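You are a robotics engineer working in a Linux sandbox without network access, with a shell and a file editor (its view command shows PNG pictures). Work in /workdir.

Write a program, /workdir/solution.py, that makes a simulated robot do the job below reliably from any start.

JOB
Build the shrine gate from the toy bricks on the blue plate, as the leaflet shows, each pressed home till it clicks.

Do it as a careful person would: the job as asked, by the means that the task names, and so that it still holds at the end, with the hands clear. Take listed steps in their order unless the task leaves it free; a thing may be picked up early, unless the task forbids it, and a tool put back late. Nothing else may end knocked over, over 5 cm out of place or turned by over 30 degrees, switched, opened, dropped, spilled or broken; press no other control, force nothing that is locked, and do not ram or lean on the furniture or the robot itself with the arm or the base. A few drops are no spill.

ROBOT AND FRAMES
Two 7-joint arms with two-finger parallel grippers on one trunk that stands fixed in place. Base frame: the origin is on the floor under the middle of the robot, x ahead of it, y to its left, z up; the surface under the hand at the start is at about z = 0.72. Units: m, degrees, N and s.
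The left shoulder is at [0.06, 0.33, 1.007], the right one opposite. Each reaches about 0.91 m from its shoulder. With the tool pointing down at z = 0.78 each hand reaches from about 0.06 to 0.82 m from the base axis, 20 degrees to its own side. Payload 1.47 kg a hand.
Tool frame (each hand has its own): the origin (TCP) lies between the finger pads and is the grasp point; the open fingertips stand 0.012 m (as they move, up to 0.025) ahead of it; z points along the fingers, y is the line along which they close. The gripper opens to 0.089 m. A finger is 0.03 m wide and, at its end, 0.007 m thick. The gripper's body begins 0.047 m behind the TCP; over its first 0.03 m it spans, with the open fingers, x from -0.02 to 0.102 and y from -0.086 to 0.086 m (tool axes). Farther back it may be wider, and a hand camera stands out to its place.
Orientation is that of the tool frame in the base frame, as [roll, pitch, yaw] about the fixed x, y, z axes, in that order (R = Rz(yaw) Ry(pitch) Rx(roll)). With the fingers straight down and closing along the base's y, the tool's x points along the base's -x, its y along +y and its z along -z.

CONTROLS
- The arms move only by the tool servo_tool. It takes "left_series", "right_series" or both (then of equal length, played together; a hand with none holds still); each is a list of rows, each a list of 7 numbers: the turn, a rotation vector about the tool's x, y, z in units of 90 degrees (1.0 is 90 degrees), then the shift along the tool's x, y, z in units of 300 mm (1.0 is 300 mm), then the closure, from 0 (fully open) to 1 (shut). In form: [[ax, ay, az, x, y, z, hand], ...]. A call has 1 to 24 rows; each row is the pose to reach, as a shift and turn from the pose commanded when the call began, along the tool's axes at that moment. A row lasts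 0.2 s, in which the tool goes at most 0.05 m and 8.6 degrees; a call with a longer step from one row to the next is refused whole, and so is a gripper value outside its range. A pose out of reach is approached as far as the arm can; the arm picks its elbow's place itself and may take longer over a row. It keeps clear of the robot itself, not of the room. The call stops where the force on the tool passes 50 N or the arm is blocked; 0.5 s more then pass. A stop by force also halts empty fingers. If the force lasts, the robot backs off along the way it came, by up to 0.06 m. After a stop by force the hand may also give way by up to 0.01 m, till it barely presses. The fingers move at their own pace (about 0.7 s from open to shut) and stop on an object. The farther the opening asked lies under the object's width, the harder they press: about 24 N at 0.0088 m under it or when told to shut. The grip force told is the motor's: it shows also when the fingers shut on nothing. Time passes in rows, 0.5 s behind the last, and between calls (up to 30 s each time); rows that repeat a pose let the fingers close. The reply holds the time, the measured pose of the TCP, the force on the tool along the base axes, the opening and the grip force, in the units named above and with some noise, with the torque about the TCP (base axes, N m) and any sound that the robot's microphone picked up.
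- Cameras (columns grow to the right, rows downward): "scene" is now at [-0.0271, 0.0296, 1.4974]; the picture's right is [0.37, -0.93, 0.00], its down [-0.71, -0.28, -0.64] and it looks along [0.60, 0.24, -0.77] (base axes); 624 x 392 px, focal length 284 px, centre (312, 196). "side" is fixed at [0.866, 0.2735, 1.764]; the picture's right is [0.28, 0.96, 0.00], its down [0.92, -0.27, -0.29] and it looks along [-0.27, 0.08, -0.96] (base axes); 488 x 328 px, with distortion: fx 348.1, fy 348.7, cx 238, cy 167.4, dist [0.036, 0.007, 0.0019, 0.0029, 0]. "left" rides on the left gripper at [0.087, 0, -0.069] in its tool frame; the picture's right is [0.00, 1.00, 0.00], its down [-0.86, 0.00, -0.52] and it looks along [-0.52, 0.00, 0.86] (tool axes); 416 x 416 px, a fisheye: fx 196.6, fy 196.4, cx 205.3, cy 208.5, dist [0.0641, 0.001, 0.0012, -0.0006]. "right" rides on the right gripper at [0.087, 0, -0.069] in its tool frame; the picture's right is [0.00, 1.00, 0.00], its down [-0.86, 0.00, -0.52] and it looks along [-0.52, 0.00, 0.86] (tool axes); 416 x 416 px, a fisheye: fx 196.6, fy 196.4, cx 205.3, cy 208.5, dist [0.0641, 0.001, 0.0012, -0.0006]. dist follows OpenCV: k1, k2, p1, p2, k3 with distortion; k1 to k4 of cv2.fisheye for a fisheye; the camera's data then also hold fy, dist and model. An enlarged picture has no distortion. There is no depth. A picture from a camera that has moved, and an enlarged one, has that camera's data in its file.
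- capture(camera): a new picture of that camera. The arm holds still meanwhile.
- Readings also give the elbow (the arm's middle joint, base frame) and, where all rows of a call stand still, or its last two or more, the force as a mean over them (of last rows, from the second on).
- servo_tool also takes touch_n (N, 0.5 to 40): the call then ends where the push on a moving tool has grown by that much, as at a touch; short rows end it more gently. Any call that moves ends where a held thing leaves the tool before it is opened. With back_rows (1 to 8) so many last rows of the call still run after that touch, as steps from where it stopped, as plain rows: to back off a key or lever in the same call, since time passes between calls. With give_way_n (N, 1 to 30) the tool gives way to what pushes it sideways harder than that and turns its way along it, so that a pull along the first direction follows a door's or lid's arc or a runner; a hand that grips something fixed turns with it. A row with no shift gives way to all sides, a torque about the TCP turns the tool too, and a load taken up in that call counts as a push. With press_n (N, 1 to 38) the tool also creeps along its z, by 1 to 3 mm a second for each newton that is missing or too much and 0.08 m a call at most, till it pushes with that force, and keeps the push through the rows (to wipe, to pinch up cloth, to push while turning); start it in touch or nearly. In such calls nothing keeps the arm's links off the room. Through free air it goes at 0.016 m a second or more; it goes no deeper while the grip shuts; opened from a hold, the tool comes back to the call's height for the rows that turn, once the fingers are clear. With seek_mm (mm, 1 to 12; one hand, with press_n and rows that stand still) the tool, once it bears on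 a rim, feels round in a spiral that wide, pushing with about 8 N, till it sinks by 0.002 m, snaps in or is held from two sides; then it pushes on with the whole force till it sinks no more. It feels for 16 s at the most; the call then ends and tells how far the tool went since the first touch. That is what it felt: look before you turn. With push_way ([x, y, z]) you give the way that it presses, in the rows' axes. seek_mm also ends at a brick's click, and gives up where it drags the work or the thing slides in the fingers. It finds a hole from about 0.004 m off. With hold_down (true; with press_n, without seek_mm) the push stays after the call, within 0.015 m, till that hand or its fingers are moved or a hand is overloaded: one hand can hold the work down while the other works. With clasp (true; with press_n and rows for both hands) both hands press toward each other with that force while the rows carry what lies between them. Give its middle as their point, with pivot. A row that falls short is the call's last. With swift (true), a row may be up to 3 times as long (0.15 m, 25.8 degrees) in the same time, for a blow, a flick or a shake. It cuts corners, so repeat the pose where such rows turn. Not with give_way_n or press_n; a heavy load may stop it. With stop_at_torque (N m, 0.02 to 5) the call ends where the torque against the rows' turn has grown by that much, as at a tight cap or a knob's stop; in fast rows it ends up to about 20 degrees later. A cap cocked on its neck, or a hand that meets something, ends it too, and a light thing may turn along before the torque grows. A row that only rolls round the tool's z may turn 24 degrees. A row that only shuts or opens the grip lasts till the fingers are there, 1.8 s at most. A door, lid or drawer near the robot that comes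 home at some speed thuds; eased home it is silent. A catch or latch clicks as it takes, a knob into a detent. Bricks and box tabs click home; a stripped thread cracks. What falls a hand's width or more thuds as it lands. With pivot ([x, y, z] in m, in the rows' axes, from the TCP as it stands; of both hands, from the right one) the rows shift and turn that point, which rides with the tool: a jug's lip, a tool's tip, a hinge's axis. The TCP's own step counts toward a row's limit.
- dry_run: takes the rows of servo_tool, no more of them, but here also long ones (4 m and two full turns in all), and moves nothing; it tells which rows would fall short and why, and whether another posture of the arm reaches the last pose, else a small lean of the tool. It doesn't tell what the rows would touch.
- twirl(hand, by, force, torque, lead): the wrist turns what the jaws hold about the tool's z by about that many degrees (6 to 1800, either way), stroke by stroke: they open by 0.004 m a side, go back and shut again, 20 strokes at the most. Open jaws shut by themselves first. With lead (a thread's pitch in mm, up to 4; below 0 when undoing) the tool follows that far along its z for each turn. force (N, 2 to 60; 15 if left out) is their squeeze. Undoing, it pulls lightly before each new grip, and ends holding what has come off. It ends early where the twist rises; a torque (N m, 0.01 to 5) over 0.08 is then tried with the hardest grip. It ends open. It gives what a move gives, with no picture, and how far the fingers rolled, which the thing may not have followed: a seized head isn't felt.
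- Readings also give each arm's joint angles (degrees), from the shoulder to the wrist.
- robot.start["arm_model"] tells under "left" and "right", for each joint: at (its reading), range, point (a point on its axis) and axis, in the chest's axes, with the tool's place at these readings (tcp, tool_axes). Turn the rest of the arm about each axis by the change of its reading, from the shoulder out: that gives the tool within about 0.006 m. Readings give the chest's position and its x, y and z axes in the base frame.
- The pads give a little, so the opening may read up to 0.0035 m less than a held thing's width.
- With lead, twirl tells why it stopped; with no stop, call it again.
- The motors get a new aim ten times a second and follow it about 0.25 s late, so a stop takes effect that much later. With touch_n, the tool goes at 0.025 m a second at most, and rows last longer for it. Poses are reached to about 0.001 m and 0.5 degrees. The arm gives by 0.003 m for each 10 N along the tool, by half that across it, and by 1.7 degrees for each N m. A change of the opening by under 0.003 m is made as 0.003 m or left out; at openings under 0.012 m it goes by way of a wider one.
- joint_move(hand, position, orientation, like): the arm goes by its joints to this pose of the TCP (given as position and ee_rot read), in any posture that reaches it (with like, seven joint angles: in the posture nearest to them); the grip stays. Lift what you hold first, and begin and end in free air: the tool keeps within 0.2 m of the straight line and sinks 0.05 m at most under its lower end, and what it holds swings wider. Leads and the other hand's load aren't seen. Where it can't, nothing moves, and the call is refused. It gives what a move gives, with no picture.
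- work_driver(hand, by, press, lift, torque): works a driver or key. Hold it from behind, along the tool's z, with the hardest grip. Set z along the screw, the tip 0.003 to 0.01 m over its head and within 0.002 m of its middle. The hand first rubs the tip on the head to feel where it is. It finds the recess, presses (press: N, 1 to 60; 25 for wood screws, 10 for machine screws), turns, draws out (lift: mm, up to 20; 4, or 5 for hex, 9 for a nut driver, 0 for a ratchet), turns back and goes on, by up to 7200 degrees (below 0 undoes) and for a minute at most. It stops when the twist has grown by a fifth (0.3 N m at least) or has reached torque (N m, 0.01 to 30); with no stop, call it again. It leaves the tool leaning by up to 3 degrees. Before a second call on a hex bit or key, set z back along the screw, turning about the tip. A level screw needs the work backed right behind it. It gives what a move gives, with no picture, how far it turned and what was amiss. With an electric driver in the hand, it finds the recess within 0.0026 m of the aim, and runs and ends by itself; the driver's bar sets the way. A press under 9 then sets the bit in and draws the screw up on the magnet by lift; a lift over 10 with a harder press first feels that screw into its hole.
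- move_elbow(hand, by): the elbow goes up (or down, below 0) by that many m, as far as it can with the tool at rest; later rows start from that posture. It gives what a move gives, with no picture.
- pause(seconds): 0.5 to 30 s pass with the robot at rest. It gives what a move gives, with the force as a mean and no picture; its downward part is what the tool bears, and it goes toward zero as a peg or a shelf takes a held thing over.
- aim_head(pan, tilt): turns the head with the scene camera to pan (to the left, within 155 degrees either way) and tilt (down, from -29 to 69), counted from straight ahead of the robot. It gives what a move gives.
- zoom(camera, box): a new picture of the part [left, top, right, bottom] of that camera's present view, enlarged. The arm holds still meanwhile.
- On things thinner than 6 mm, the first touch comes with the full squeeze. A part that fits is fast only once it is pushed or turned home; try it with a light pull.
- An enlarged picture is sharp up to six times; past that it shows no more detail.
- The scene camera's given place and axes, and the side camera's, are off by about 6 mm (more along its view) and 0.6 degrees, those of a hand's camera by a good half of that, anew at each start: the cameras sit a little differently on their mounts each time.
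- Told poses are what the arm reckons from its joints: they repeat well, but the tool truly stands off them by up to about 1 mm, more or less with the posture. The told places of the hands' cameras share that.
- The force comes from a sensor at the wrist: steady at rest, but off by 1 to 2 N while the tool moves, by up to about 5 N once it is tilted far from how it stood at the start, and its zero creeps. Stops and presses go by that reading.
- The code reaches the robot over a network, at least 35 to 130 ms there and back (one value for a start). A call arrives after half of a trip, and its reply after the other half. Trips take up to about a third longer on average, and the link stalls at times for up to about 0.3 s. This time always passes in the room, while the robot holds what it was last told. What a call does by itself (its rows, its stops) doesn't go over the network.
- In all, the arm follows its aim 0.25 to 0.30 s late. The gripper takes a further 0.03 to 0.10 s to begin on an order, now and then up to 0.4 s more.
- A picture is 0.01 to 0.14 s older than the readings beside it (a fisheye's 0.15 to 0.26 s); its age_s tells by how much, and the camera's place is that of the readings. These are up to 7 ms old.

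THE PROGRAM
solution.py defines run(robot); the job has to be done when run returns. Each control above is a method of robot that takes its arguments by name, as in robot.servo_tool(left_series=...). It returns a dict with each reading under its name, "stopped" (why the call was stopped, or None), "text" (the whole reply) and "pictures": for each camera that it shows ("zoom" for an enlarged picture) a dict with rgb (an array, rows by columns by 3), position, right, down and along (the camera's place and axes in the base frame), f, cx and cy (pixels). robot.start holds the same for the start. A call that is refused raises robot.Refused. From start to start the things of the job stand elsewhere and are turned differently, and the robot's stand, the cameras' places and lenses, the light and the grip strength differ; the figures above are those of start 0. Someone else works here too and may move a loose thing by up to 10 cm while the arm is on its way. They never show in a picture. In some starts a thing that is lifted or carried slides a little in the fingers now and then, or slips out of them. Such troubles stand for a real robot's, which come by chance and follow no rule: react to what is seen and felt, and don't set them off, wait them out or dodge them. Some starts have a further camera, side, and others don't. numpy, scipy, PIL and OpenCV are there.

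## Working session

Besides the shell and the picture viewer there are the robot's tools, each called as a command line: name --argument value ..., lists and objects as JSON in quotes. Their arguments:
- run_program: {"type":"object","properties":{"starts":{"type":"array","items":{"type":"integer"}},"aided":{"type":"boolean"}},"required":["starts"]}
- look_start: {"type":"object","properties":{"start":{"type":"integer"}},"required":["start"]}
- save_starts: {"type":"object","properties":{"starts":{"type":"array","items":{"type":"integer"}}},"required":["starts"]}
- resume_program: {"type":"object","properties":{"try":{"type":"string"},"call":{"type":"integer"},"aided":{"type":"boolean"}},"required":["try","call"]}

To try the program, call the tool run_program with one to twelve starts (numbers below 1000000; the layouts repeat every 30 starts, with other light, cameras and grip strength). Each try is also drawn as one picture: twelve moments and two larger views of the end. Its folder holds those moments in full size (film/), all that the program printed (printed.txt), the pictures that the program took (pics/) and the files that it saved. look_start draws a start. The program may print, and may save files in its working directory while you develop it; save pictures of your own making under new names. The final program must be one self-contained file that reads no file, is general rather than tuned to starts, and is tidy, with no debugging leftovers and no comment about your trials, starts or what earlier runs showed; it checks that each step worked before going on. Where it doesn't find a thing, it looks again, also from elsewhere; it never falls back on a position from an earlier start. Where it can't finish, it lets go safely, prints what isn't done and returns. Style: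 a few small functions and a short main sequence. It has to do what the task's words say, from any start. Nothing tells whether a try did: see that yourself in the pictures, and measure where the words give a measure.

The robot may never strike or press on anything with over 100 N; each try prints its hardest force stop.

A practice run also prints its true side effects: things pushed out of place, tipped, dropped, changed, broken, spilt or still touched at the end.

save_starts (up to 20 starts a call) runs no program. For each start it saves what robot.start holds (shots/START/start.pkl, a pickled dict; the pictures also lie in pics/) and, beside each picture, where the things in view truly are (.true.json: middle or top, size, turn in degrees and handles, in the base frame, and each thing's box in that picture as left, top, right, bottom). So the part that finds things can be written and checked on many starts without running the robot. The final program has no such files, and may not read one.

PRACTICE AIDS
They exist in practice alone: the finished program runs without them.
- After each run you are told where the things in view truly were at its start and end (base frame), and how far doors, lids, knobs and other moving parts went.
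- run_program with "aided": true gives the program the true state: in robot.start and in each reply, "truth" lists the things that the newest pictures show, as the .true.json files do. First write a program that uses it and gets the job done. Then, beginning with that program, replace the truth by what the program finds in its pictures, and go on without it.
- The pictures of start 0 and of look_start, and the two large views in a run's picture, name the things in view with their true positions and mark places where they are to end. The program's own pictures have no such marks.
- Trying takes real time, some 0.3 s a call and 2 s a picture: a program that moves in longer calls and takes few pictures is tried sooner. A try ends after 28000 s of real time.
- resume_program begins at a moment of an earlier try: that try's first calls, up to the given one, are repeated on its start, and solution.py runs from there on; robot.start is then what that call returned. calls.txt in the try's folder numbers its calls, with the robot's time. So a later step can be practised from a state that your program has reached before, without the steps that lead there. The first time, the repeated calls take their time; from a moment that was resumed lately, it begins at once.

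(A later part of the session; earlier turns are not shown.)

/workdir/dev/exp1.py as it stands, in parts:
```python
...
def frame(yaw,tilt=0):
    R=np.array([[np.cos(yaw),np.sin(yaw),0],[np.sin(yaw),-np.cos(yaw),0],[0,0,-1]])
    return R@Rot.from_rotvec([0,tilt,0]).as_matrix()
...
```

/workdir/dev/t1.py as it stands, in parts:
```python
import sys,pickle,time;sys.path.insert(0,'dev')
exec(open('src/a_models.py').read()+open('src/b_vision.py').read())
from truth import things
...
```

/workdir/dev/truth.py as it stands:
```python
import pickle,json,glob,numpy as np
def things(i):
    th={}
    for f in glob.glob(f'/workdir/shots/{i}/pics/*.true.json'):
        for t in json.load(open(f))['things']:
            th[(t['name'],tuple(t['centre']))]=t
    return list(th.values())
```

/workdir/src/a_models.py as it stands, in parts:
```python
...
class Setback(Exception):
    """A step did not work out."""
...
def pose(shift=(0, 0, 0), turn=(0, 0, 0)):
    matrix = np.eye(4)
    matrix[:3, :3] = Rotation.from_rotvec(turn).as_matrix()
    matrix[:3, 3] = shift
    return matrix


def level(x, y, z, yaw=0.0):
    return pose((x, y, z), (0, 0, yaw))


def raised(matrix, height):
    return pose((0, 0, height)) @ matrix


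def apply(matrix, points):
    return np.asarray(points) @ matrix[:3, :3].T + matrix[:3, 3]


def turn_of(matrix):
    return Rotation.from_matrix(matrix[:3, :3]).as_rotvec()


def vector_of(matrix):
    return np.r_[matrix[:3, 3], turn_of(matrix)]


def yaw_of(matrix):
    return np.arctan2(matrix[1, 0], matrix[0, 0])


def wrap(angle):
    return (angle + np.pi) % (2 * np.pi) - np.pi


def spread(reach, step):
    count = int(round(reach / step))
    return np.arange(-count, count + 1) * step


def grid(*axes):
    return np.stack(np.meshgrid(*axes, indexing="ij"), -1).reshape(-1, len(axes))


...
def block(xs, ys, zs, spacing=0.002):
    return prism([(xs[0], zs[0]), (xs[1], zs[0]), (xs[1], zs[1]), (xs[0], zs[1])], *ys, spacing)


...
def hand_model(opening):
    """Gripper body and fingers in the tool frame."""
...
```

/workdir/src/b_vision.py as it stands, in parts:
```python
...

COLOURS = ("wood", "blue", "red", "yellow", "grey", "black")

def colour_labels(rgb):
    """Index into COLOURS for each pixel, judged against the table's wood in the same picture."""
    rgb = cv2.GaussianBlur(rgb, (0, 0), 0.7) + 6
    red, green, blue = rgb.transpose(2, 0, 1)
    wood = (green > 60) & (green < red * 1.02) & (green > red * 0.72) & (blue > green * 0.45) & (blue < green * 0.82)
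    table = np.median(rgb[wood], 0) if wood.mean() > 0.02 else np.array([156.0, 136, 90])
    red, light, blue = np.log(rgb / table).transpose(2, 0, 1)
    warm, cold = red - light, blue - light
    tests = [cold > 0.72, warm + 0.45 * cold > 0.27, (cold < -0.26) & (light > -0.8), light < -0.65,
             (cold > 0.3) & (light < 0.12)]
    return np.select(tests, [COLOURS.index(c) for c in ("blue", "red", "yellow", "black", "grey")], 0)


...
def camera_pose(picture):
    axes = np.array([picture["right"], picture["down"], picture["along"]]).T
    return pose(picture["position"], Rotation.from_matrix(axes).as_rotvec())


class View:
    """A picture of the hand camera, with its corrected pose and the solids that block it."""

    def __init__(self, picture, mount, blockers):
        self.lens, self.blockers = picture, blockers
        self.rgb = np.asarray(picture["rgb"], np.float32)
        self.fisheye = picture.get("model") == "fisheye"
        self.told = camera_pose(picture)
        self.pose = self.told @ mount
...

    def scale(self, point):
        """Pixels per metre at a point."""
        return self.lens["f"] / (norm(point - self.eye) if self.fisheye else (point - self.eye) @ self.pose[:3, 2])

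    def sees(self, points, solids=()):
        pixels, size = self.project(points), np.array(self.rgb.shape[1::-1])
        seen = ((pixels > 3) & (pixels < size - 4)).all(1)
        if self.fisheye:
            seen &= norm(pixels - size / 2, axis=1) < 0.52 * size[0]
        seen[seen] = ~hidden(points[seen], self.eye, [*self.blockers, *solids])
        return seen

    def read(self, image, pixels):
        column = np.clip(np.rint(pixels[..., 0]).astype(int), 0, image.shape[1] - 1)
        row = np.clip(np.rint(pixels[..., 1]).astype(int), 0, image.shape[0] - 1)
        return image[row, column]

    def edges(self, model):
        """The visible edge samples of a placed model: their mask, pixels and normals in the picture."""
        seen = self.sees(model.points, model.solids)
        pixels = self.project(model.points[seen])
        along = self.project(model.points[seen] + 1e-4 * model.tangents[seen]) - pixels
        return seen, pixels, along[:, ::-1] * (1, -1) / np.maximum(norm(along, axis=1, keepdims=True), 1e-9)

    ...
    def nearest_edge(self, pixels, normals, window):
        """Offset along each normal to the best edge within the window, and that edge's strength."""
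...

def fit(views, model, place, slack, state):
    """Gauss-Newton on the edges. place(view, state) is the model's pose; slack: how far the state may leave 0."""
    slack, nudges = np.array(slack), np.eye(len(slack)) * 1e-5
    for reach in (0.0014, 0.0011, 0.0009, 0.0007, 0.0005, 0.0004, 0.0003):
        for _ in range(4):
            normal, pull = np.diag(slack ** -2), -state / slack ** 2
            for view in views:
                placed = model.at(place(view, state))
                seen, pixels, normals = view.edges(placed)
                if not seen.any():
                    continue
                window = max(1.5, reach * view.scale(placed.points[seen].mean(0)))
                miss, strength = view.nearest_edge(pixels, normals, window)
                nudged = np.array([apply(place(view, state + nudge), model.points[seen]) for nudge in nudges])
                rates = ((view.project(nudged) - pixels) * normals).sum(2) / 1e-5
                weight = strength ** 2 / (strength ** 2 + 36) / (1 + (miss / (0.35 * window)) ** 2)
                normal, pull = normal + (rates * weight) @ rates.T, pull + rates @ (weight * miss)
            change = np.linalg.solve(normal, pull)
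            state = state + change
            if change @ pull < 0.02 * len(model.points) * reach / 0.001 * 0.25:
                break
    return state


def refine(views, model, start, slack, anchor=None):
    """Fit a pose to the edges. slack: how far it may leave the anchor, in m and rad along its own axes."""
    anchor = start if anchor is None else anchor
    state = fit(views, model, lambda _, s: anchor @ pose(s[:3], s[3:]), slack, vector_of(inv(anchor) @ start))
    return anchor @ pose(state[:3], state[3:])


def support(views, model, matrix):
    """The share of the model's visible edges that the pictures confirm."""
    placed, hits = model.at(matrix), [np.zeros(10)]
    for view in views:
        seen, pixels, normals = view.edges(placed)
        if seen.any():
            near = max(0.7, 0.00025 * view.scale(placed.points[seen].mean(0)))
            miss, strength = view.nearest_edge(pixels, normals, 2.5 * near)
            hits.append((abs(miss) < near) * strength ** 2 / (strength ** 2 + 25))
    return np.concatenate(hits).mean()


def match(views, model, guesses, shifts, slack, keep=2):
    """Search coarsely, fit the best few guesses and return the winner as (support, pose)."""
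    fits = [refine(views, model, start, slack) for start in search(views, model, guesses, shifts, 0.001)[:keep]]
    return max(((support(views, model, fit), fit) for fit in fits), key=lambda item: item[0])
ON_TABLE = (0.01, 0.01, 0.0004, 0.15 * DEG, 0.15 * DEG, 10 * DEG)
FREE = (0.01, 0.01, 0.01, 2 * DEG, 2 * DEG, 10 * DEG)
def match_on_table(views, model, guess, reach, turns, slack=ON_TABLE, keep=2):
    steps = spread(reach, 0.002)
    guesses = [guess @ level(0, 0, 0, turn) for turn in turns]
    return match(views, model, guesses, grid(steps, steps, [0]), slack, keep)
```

```bash
cd /workdir; python3 - <<'E'
s=open('src/b_vision.py').read()
a=s.index('def fit(');b=s.index('def support(')
s=s[:a]+'''def refine(views, model, start, slack, anchor=None):
    """Fit a pose to the edges. slack: how far it may leave the anchor, in m and rad along its own axes."""
    anchor = start if anchor is None else anchor
    state, slack = vector_of(inv(anchor) @ start), np.array(slack)
    for reach in (0.0014, 0.001, 0.0007, 0.0005, 0.0003):
        sights = [(view, *view.edges(model.at(anchor @ pose(state[:3], state[3:])))) for view in views]
        sights = [(view, model.points[seen], normals) for view, seen, _, normals in sights if seen.any()]
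        for _ in range(3):
            poses = [anchor @ pose(s[:3], s[3:]) for s in state + np.r_[np.zeros((1, 6)), np.eye(6) * 1e-5]]
            normal, pull = np.diag(slack ** -2), -state / slack ** 2
            for view, points, normals in sights:
                pixels, *nudged = view.project(np.array([apply(matrix, points) for matrix in poses]))
                window = max(1.5, reach * view.scale(apply(poses[0], points.mean(0))))
                miss, strength = view.nearest_edge(pixels, normals, window)
                rates = ((nudged - pixels) * normals).sum(2) / 1e-5
                weight = strength ** 2 / (strength ** 2 + 36) / (1 + (miss / (0.35 * window)) ** 2)
                normal, pull = normal + (rates * weight) @ rates.T, pull + rates @ (weight * miss)
            state = state + np.linalg.solve(normal, pull)
    return anchor @ pose(state[:3], state[3:])


'''+s[b:]
s=s.replace('''COLOURS = ("wood", "blue", "red", "yellow", "grey", "black")''','''COLOURS = ("wood", "blue", "red", "yellow", "black", "grey", "other")''')
s=s.replace('''             (cold > 0.3) & (light < 0.12)]
    return np.select(tests, [COLOURS.index(c) for c in ("blue", "red", "yellow", "black", "grey")], 0)''','''             (cold > 0.3) & (light < 0.12), (cold > 0.25) | (warm < -0.2)]
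    return np.select(tests, range(1, len(COLOURS)), 0)''')
a=s.index('class View:');b=s.index('    def scale(')
s=s[:a]+'''def through_lens(lens, local):
    """Pixels of points given in the camera's frame."""
    if lens.get("model") == "fisheye":
        radius = np.maximum(norm(local[..., :2], axis=-1, keepdims=True), 1e-9)
        angle = np.arctan2(radius, local[..., 2:])
        flat = local[..., :2] / radius * angle * np.polyval([*lens["dist"][::-1], 1], angle ** 2)
    else:
        flat = local[..., :2] / np.maximum(local[..., 2:], 1e-3)
    return flat * (lens["f"], lens.get("fy", lens["f"])) + (lens["cx"], lens["cy"])


class View:
    """A picture of the hand camera, with its corrected pose and the solids that block it."""

    def __init__(self, picture, mount, blockers):
        self.lens, self.blockers, self.tensors = picture, blockers, {}
        self.rgb = np.asarray(picture["rgb"], np.float32)
        self.fisheye = picture.get("model") == "fisheye"
        self.told = camera_pose(picture)
        self.pose = self.told @ mount

    @property
    def eye(self):
        return self.pose[:3, 3]

    def project(self, points):
        return through_lens(self.lens, (points - self.eye) @ self.pose[:3, :3])

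'''+s[b:]
open('src/b_vision.py','w').write(s)
E
cat > src/c_arm.py <<'E'

# ---------------------------------------------------------------- arm and hand camera

def azimuth(point, shoulder=SHOULDER):
    return np.arctan2(point[1] - shoulder[1], point[0] - shoulder[0])


def to_polar(tool, shoulder=SHOULDER):
    """Radius, azimuth, height, swivel of the camera away from outward, and the lean along two axes."""
    bearing = azimuth(tool[:3, 3], shoulder)
    axis = np.cross((0, 0, -1), tool[:3, 2])
    lean = axis * np.arccos(np.clip(-tool[2, 2], -1, 1)) / max(norm(axis), 1e-9)
    swivel = wrap(yaw_of(pose(turn=-lean) @ tool) - bearing)
    return np.r_[norm((tool[:3, 3] - shoulder)[:2]), bearing, tool[2, 3], swivel, apply(level(0, 0, 0, -bearing), lean)[:2]]


def from_polar(polar, shoulder=SHOULDER):
    radius, bearing, height, swivel, roll, pitch = polar
    return level(*shoulder[:2], 0, bearing) @ pose((radius, 0, height), (roll, pitch, 0)) @ level(0, 0, 0, swivel) @ DOWN


def reachable(tool):
    """Whether the left arm gets there with a bent elbow and away from the limit of its last joint."""
    wrist = tool[:3, 3] - 0.247 * tool[:3, 2] - SHOULDER
    across = wrist - tool[:3, 2] * (wrist @ tool[:3, 2])
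    return norm(wrist - 0.076 * across / norm(across)) < 0.622 and abs(to_polar(tool)[3]) < 140 * DEG


class Arm:
    """Smooth moves, guarded approaches and presses of one arm."""

    def __init__(self, robot, side):
        self.robot, self.side, self.closure = robot, side, 0.0
        self.shoulder = SHOULDER * (1, 1 if side == "left" else -1, 1)
        self.note(robot.start)
        self.aim = self.tcp

    def note(self, reply):
        position, angles, self.width, self.force = (
            reply[f"{self.side}_{name}"] for name in ("position", "ee_rot", "gripper_width", "force"))
        self.tcp = pose(position, Rotation.from_euler("xyz", angles, degrees=True).as_rotvec())
        self.stopped, self.clicked = reply["stopped"], "click" in str(reply.get("heard"))

    def send(self, poses, **options):
        steps = inv(self.aim) @ np.array(poses)
        rows = [[*turn_of(step) / (np.pi / 2), *step[:3, 3] / 0.3, self.closure] for step in steps]
        self.note(self.robot.servo_tool(**{f"{self.side}_series": np.array(rows).tolist()}, **options))
        gap = vector_of(inv(poses[-1]) @ self.tcp)
        trusted = not self.stopped and norm(gap[:3]) < 0.0012 and "press_n" not in options
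        self.aim = poses[-1] @ pose(0.4 * gap[:3], 0.4 * gap[3:]) if trusted else self.tcp

    def path(self, target, shares):
        start, end = to_polar(self.aim, self.shoulder), to_polar(target, self.shoulder)
        return [from_polar(start + (end - start) * share, self.shoulder) for share in shares]

    def extent(self, target, stride):
        """In how many rows of that stride the way can be made."""
        way = np.array(self.path(target, np.linspace(0, 1, 9)))
        steps = inv(way[:-1]) @ way[1:]
        return 8 * max(max(norm(step[:3, 3]) / stride, norm(turn_of(step)) / (8 * DEG)) for step in steps)

    def move(self, target, settle=0):
        """Ease to a pose through free air."""
        while self.extent(target, 0.04) > 13:
            self.move(self.path(target, [0.5])[0])
        count = int(1.5 * self.extent(target, 0.04)) + 2
        shares = np.minimum(np.arange(1, count + settle + 1) / count, 1)
        self.send(self.path(target, shares ** 2 * (3 - 2 * shares)))
        if self.stopped:
            raise Setback(f"the move was stopped: {self.stopped}")

    def approach(self, target, touch, stride=0.002):
        """Go slowly to a pose; tell whether something was touched on the way."""
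        count = min(24, int(self.extent(target, stride)) + 1)
        self.send(self.path(target, np.arange(1, count + 1) / count), touch_n=touch)
        return bool(self.stopped)

    def press(self, force, rows):
        """Push along the tool, giving way sideways so that the loose base plate is not dragged."""
        self.send([self.aim] * rows, press_n=force, give_way_n=1)

    def grip(self, opening):
        self.closure = float(np.clip(1 - opening / FULL_OPENING, 0, 1))
        self.send([self.aim])


class Eye:
    """The left hand's camera."""

    def __init__(self, robot, arm):
        self.robot, self.arm, self.lens = robot, arm, robot.start["pictures"]["left"]
        self.on_tool, self.mount = inv(arm.tcp) @ camera_pose(self.lens), np.eye(4)

    def view(self, picture):
        self.arm.tcp = camera_pose(picture) @ inv(self.on_tool)
        return View(picture, self.mount, hand_model(self.arm.width).at(self.arm.tcp).solids)

    def wide(self):
        return self.view(self.robot.capture(camera="left")["pictures"]["left"])

    def zoom(self, middle, half):
        size = np.array(self.lens["rgb"].shape[1::-1])
        half = np.clip(half, 0.08 * size[0], 0.28 * size[0])
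        middle = np.clip(middle, half + 0.05 * size, 0.95 * size - half)
        box = [int(value) for value in (*middle - half, *middle + half)]
        return self.view(self.robot.zoom(camera="left", box=box)["pictures"]["zoom"])

    def look_at(self, points, margin=12):
        pixels = through_lens(self.lens, apply(inv(self.arm.tcp @ self.on_tool @ self.mount), points))
        return self.zoom((pixels.min(0) + pixels.max(0)) / 2, np.ptp(pixels, axis=0).max() / 2 + margin)

    def calibrate(self, sightings, base):
        """Find how the camera sits on its mount from (view, pose) fits of the base plate; give the misfit in pixels."""
        corners = grid((-0.08, 0.08), (-0.032, 0.032), [PLATE])

        def misses(state):
            mount, plate = pose(state[:3], state[3:6]), raised(base @ level(*state[6:8], 0, state[9]), state[8])
            seen = [through_lens(view.lens, apply(inv(view.told @ mount) @ plate, corners))
                    - view.project(apply(fit, corners)) for view, fit in sightings]
            return np.r_[np.ravel(seen), state / (*[0.004] * 3, *[0.5 * DEG] * 3, 0.02, 0.02, 0.0005, 0.1)]

        result = least_squares(misses, np.zeros(10), x_scale=0.001)
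        self.mount = pose(result.x[:3], result.x[3:6])
        return np.sqrt(np.mean(result.fun[:-10] ** 2))
E
cat > src/d_scene.py <<'E'

# ---------------------------------------------------------------- what lies where

CELL = 0.0025
MAP_X, MAP_Y = np.arange(0.15, 1.05, CELL), np.arange(-0.35, 1.05, CELL)
CELLS = grid(MAP_X, MAP_Y, [TABLE + 0.008])
SURE = 0.5


@dataclass(eq=False)
class Piece:
    kind: Kind
    pose: np.ndarray

    @property
    def model(self):
        return self.kind.model.at(self.pose)


def colour_shares(views):
    """For each colour a map of the table: the share of the views that show this colour there."""
    votes = np.zeros((len(COLOURS), len(CELLS)))
    for view in views:
        seen = np.flatnonzero(view.sees(CELLS))
        votes[view.read(colour_labels(view.rgb), view.project(CELLS[seen])), seen] += 1
    return dict(zip(COLOURS, (votes / np.maximum(votes.sum(0), 1)).reshape(-1, len(MAP_X), len(MAP_Y))))


def patches(mask):
    """The connected parts of a map as (level pose, length, width), largest first."""
    labels, count = ndimage.label(ndimage.binary_opening(mask, np.ones((3, 3))))
    sizes, found = np.bincount(labels.ravel())[1:], []
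    for index in np.argsort(-sizes)[:(sizes * CELL ** 2 > 0.0002).sum()]:
        middle, sides, angle = cv2.minAreaRect(CELLS[labels.ravel() == index + 1, :2].astype(np.float32))
        yaw = angle * DEG + np.pi / 2 * (sides[1] > sides[0])
        found.append((level(*middle, TABLE, yaw), max(sides) + CELL, min(sides) + CELL))
    return found


def footprint(model, margin):
    """The cells of the map under a placed model."""
    outline = cv2.convexHull(np.rint((model.points[:, 1::-1] - (MAP_Y[0], MAP_X[0])) / CELL).astype(np.int32))
    mask = cv2.fillConvexPoly(np.zeros((len(MAP_X), len(MAP_Y)), np.uint8), outline, 1)
    return cv2.dilate(mask, np.ones((2 * round(margin / CELL) + 1,) * 2)) > 0


def identify(views, colours, place, length, width):
    """The piece that explains a coloured patch best, as (support, piece)."""
    fits = [(0, None)]
    for kind in LOOSE_KINDS:
        if kind.colour in colours and abs(kind.length - length) < 0.018 and abs(kind.width - width) < 0.016:
            turns = np.arange(0, 90, 10) if kind.symmetry == 4 else grid((0, 180)[:3 - kind.symmetry], spread(8, 4)).sum(1)
            score, fit = match_on_table(views, kind.model, place, 0.008, turns * DEG, keep=3 if kind.sloped else 1)
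            fits.append((score, Piece(kind, fit)))
    return max(fits, key=lambda item: item[0])


class Scene:
    """The base plate with what is built on it, the loose pieces and the room around other things."""

    def __init__(self):
        self.base, self.built, self.loose, self.room = None, [], [], None

    @property
    def gate(self):
        return sum((step.kind.model.at(step.seat) for step in self.built), BASE.model)

    @property
    def top(self):
        return TABLE + max(self.gate.points[:, 2].max(), 0.032)

    def find_base(self, views, slack=ON_TABLE):
        blue = ndimage.binary_closing(colour_shares(views)["blue"] > 0.3, np.ones((17, 17)))
        fits = [match_on_table(views, self.gate, place, 0.016, spread(6 * DEG, 2 * DEG), slack, keep=1)
                for place, length, width in patches(blue) if 0.11 < length < 0.21 and 0.04 < width < 0.11]
        if not fits:
            raise Setback("the blue plate is not in sight")
        self.base = max(fits, key=lambda item: item[0])[1]

    def find_pieces(self, views):
        gate = self.gate.at(self.base)
        for view in views:
            view.blockers = view.blockers + gate.solids
        shares, self.loose = colour_shares(views), []
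        unknown = (sum(shares.values()) - shares["wood"] > 0.7) & ~footprint(gate, 0.01)
        for colours in (["red"], ["yellow"], ["black", "grey"]):
            for place, length, width in patches((sum(shares[c] for c in colours) > 0.55) & ~footprint(gate, 0.003)):
                under = footprint(block((-0.01, 0.01), (-0.01, 0.01), (0, 0.01)).at(place), 0)
                colour = max(colours, key=lambda c: shares[c][under].mean() * (2 if c == "black" else 1))
                score, piece = identify(views, [colour], place, length, width)
                if score > SURE:
                    self.loose.append(piece)
                    unknown &= ~footprint(piece.model, 0.01)
        self.room = ndimage.distance_transform_edt(~ndimage.binary_opening(unknown, np.ones((5, 5)))) * CELL

    def room_at(self, points):
        """Distance from the points, seen from above, to the leaflet, the toy box and whatever else is unknown."""
        index = (np.atleast_2d(points)[:, :2] - (MAP_X[0], MAP_Y[0])) / CELL
        return ndimage.map_coordinates(self.room, index.T, order=1, mode="nearest")

    def obstacles(self, but=None):
        models = [self.gate.at(self.base)] + [piece.model for piece in self.loose if piece is not but]
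        return np.concatenate([model.points[::2] for model in models])
E
cat > dev/t3.py <<'E'
import sys,pickle,time;sys.path.insert(0,'dev')
exec(''.join(open(f'src/{f}.py').read() for f in ('a_models','b_vision','c_arm','d_scene')))
from truth import things
np.set_printoptions(precision=2,suppress=True,linewidth=170)
def mk(l,mount=np.eye(4),w=0.0887):
    M=np.eye(4);M[:3,:3]=l[4];M[:3,3]=l[3]
    return View(l[1],mount,hand_model(w).at(M).solids)
NAMES={'grey two':GREY,'red two-by-two':RED,'yellow':YELLOW,'building plate':TIE,'eight brick':LINTEL,'four':RIDGE,'slop':SLOPE}
def compare(loose,T):
    out=[];used=set()
    for t in T:
        k=[v for n,v in NAMES.items() if n in t['name']]
        if not k: continue
        c=[(norm(p.pose[:2,3]-t['centre'][:2]),p) for p in loose]
        d,p=min(c,key=lambda a:a[0])
        if d>0.015 or p.kind is not k[0]: out.append(f"MISS {t['name']} {t['centre']} ({p.kind.name} {d:.3f})");continue
        used.add(id(p));sy=p.kind.symmetry
        out.append(f"{d*1e3:.1f}/{wrap(sy*(yaw_of(p.pose)-t['yaw']*DEG))/sy/DEG:.0f}")
    out+=[f'EXTRA {p.kind.name} {p.pose[:2,3]}' for p in loose if id(p) not in used]
    return ' '.join(out)
if __name__=='__main__':
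  ims=[]
  _id=identify
  def identify(*a):
    r=_id(*a);print(f'{a[1][0][0]}{a[3]*1e3:.0f}x{a[4]*1e3:.0f}:{r[0]:.2f}',end=' ');return r
  for s in (0,31,37,42,53,54):
    log=pickle.load(open(f'runs/008_start{s}/log.pkl','rb'));t0=time.time()
    vs=[mk(l) for l in log];sc=Scene();sc.find_base(vs[:6]);t1=time.time()
    sight=[]
    for v in [vs[1],vs[3],vs[5]]+vs[6:]:
        q,M=match_on_table([v],BASE.model,sc.base,0.012,spread(2*DEG,1*DEG),FREE,keep=1);print(round(q,2),end=' ')
        if q>.6: sight.append((v,M))
    e=Eye.__new__(Eye);r=e.calibrate(sight,level(*sc.base[:2,3],TABLE,yaw_of(sc.base)))
    print(s,'rms',round(r,2),vector_of(e.mount)*([1e3]*3+[1/DEG]*3));t2=time.time()
    pickle.dump(e.mount,open(f'dev/mount{s}.pkl','wb'))
    vs=[mk(l,e.mount) for l in log[:6]];sc.find_base(vs);sc.find_pieces(vs)
    print('\n ',compare(sc.loose,things(s%30)),round(t1-t0,1),round(t2-t1,1),round(time.time()-t2,1))
    im=np.dstack([np.minimum(sc.room*2000,200).astype(np.uint8)]*3)
    for p in sc.loose: im[footprint(p.model,0)]=(0,0,255)
    im[footprint(sc.gate.at(sc.base),0)]=(255,0,0);ims.append(im[::-1,::-1])
  cv2.imwrite('dev/m1.png',np.vstack([np.hstack(ims[:3]),np.hstack(ims[3:])]))
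E
python3 dev/t3.py
```

```text
0.8 0.84 0.91 0.97 0.89 0.94 0 rms 0.61 [-0.24 -0.39  1.3  -0.21 -0.04 -0.26]
r137x39:0.65 r128x37:0.63 r98x25:0.00 r65x38:0.00 r42x38:0.69 r43x39:0.71 r43x37:0.71 r42x38:0.74 r42x42:0.71 r40x35:0.72 r73x18:0.00 r58x20:0.00 r25x20:0.47 r29x14:0.00 r18x17:0.43 r24x13:0.00 y40x33:0.71 g242x90:0.00 g153x60:0.00 b105x82:0.00 g87x53:0.00 b74x37:0.68 b67x47:0.45 g60x50:0.00 g60x50:0.00 b90x39:0.00 g130x24:0.00 b105x28:0.00 b52x38:0.69 g44x38:0.75 b86x21:0.00 b44x36:0.69 g68x25:0.00 g41x37:0.66 g65x25:0.00 b62x24:0.54 g58x28:0.00 b46x26:0.38 b70x17:0.30 b100x10:0.00 g53x22:0.00 g47x22:0.39 g37x30:0.51 g40x20:0.47 b35x15:0.00 b30x22:0.48 g58x10:0.00 b30x17:0.38 g35x18:0.56 b32x17:0.47 g30x15:0.00 g25x22:0.50 b25x22:0.00 b25x17:0.00 g22x13:0.00 b20x15:0.00 b20x13:0.00 b28x9:0.00 b20x12:0.00 
  1.1/-0 1.6/-1 0.6/-0 1.2/-0 0.4/0 1.0/-0 1.3/1 1.0/-0 1.4/1 1.0/0 1.4/0 0.9/-0 0.5/-0 1.1/-0 EXTRA black 2x3 slope [0.57 1.03] EXTRA grey 2x2 brick [0.26 0.56] EXTRA grey 2x2 brick [0.25 0.4 ] EXTRA grey 2x2 brick [0.75 0.97] 4.3 0.9 14.4
0.66 0.68 0.76 0.96 0.87 0.93 31 rms 0.31 [ 0.04  1.16 -2.72 -0.15 -0.34 -0.32]
r139x38:0.59 r128x37:0.54 r42x37:0.56 r40x35:0.61 r41x40:0.63 r42x37:0.59 r65x40:0.00 r40x35:0.61 r64x18:0.00 r35x35:0.66 r23x15:0.00 y38x33:0.57 b213x150:0.00 g241x81:0.00 b250x103:0.00 b117x88:0.00 g132x58:0.00 b102x46:0.00 b138x40:0.00 g82x55:0.00 b72x38:0.56 b55x37:0.66 g95x21:0.00 b52x35:0.67 b88x24:0.00 g75x35:0.00 g45x45:0.37 g42x35:0.58 g39x36:0.60 b69x30:0.28 b61x22:0.47 b75x15:0.00 g42x17:0.35 b55x10:0.00 b23x20:0.00 g20x12:0.00 g20x18:0.26 g18x15:0.00 g20x12:0.00 g23x12:0.00 
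  0.3/0 1.0/-0 0.8/0 0.6/1 0.2/-0 0.6/1 2.1/-0 0.6/1 0.8/-1 0.8/0 0.6/-0 0.9/-1 1.0/-0 0.8/1 3.5 0.8 11.8
0.8 0.81 0.79 0.96 0.88 0.94 37 rms 0.88 [ 0.63 -0.59  2.24  0.17 -0.01 -0.36]
r142x39:0.60 r99x36:0.00 r40x37:0.66 r42x40:0.64 r40x38:0.60 r43x38:0.62 r40x35:0.71 r41x34:0.59 r65x17:0.00 r58x17:0.00 r30x25:0.49 r32x26:0.34 y37x32:0.57 g255x111:0.00 b110x100:0.00 g131x70:0.00 g168x101:0.00 b202x33:0.00 g285x33:0.00 g128x48:0.00 g135x62:0.00 b73x41:0.67 b95x80:0.00 b110x20:0.00 b54x37:0.59 g77x30:0.00 b50x35:0.65 b83x42:0.00 g42x37:0.59 g87x33:0.00 b75x30:0.40 g73x24:0.00 g38x32:0.65 b61x26:0.46 g42x25:0.32 b32x30:0.42 g35x20:0.36 b25x25:0.00 b46x11:0.00 b30x15:0.00 g22x20:0.34 g28x13:0.00 g32x17:0.31 g29x15:0.00 g28x7:0.00 g17x13:0.00 
  1.3/0 0.3/-1 0.2/-1 1.7/2 0.8/-0 0.3/-1 MISS red two-by-eight building plate [0.444, 0.132, 0.725] (red 2x2 brick 0.100) 1.8/3 1.4/1 0.6/-0 0.3/-0 0.8/-0 0.4/-0 2.2/0 3.4 0.9 11.9
0.81 0.82 0.86 0.97 0.89 0.92 42 rms 0.62 [ 0.89 -3.79 -6.74 -0.   -0.07  0.19]
r141x43:0.57 r90x36:0.00 r43x35:0.65 r43x37:0.64 r43x38:0.65 r37x35:0.59 r41x38:0.63 r43x33:0.67 r71x21:0.00 r40x37:0.46 r30x28:0.35 r38x17:0.45 r23x10:0.00 y37x30:0.62 g276x99:0.00 g250x105:0.00 b130x82:0.00 b74x37:0.61 b135x18:0.00 b52x35:0.66 b83x23:0.00 g66x66:0.00 b61x50:0.00 b50x32:0.63 g44x36:0.69 g115x16:0.00 g38x35:0.64 b79x27:0.41 g55x28:0.00 b55x22:0.52 b33x30:0.44 b30x25:0.32 b30x25:0.00 g40x20:0.46 g30x18:0.45 b35x12:0.00 g43x11:0.00 g23x20:0.35 g25x22:0.40 g25x17:0.27 g40x10:0.00 b28x12:0.00 g30x10:0.00 g26x12:0.00 g25x10:0.00 b26x14:0.00 g18x15:0.00 g17x12:0.00 
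  2.4/1 1.5/-1 1.8/0 2.1/1 1.4/0 0.8/-0 MISS red two-by-eight building plate [0.478, 0.089, 0.725] (red 2x2 brick 0.097) 1.4/0 1.7/-0 3.3/-1 1.9/-0 1.9/-1 1.6/-1 2.3/-1 EXTRA black 2x3 slope [0.58 1.04] 5.7 0.9 14.5
0.88 0.87 0.81 0.97 0.88 0.94 53 rms 0.4 [ 1.34 -2.98  0.39 -0.25  0.01 -0.07]
r138x43:0.70 r68x45:0.00 r45x35:0.48 r42x38:0.73 r41x40:0.72 r43x37:0.69 r45x35:0.52 r40x35:0.76 r39x37:0.77 r37x35:0.68 r72x20:0.00 r30x15:0.00 r22x20:0.43 r27x15:0.00 r22x15:0.00 y40x35:0.67 b250x77:0.00 b116x78:0.00 b135x85:0.00 g132x60:0.00 g201x109:0.00 b67x40:0.73 g73x35:0.00 b53x43:0.70 b52x36:0.73 b97x31:0.00 b88x25:0.00 b65x42:0.55 b60x30:0.58 g42x35:0.72 g40x37:0.71 b61x33:0.49 b50x50:0.00 g100x15:0.00 b83x15:0.00 g45x28:0.41 b40x30:0.57 g48x20:0.50 b27x25:0.00 b41x16:0.29 b30x18:0.00 g35x25:0.44 b36x16:0.00 b28x18:0.00 b27x17:0.00 g28x17:0.53 g20x20:0.48 b25x12:0.00 g18x17:0.68 
  0.4/0 0.4/0 0.7/0 0.4/2 0.5/0 0.4/0 MISS red two-by-eight building plate [0.454, 0.19, 0.725] (red 2x2 brick 0.052) 0.6/1 0.3/0 0.5/-1 1.4/-0 0.7/0 0.8/1 0.1/-1 EXTRA red 2x2 brick [0.47 0.14] EXTRA black 2x3 slope [0.43 1.03] EXTRA black 2x3 slope [0.57 1.03] EXTRA black 2x3 slope [0.77 1.03] EXTRA grey 2x2 brick [0.39 0.5 ] EXTRA grey 2x2 brick [0.24 0.6 ] EXTRA grey 2x2 brick [0.15 0.53] 3.4 0.9 14.3
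0.81 0.87 0.84 0.96 0.87 0.93 54 rms 0.43 [ 1.33  0.47 -0.96 -0.03  0.11 -0.06]
r141x39:0.67 r129x35:0.67 r42x38:0.72 r42x37:0.68 r41x38:0.71 r38x37:0.73 r40x37:0.67 r38x35:0.69 r61x18:0.00 r68x18:0.00 r37x24:0.40 r24x16:0.00 y35x32:0.72 g262x103:0.00 b195x35:0.00 g87x53:0.00 b67x53:0.00 b75x34:0.66 b53x38:0.68 b53x37:0.70 g101x29:0.00 b81x22:0.51 g44x36:0.75 g75x21:0.00 g35x35:0.64 g45x45:0.36 g40x22:0.51 g30x25:0.46 b30x22:0.48 b33x20:0.48 b28x23:0.00 b33x17:0.55 b27x20:0.00 g31x14:0.00 g32x16:0.30 g32x15:0.00 g25x15:0.00 g25x16:0.00 b35x10:0.00 b25x15:0.00 b28x13:0.00 b17x17:0.00 b20x15:0.00 b20x15:0.00 
  0.8/0 0.6/-0 0.6/0 0.9/-0 0.5/-0 0.4/-0 0.6/0 0.3/-0 0.9/-0 1.0/0 0.4/0 0.7/0 0.5/-0 0.5/1 EXTRA black 2x4 brick [0.41 0.54] EXTRA grey 2x2 brick [0.64 0.97] EXTRA black 2x3 slope [0.86 0.99] 3.4 1.0 13.3
```

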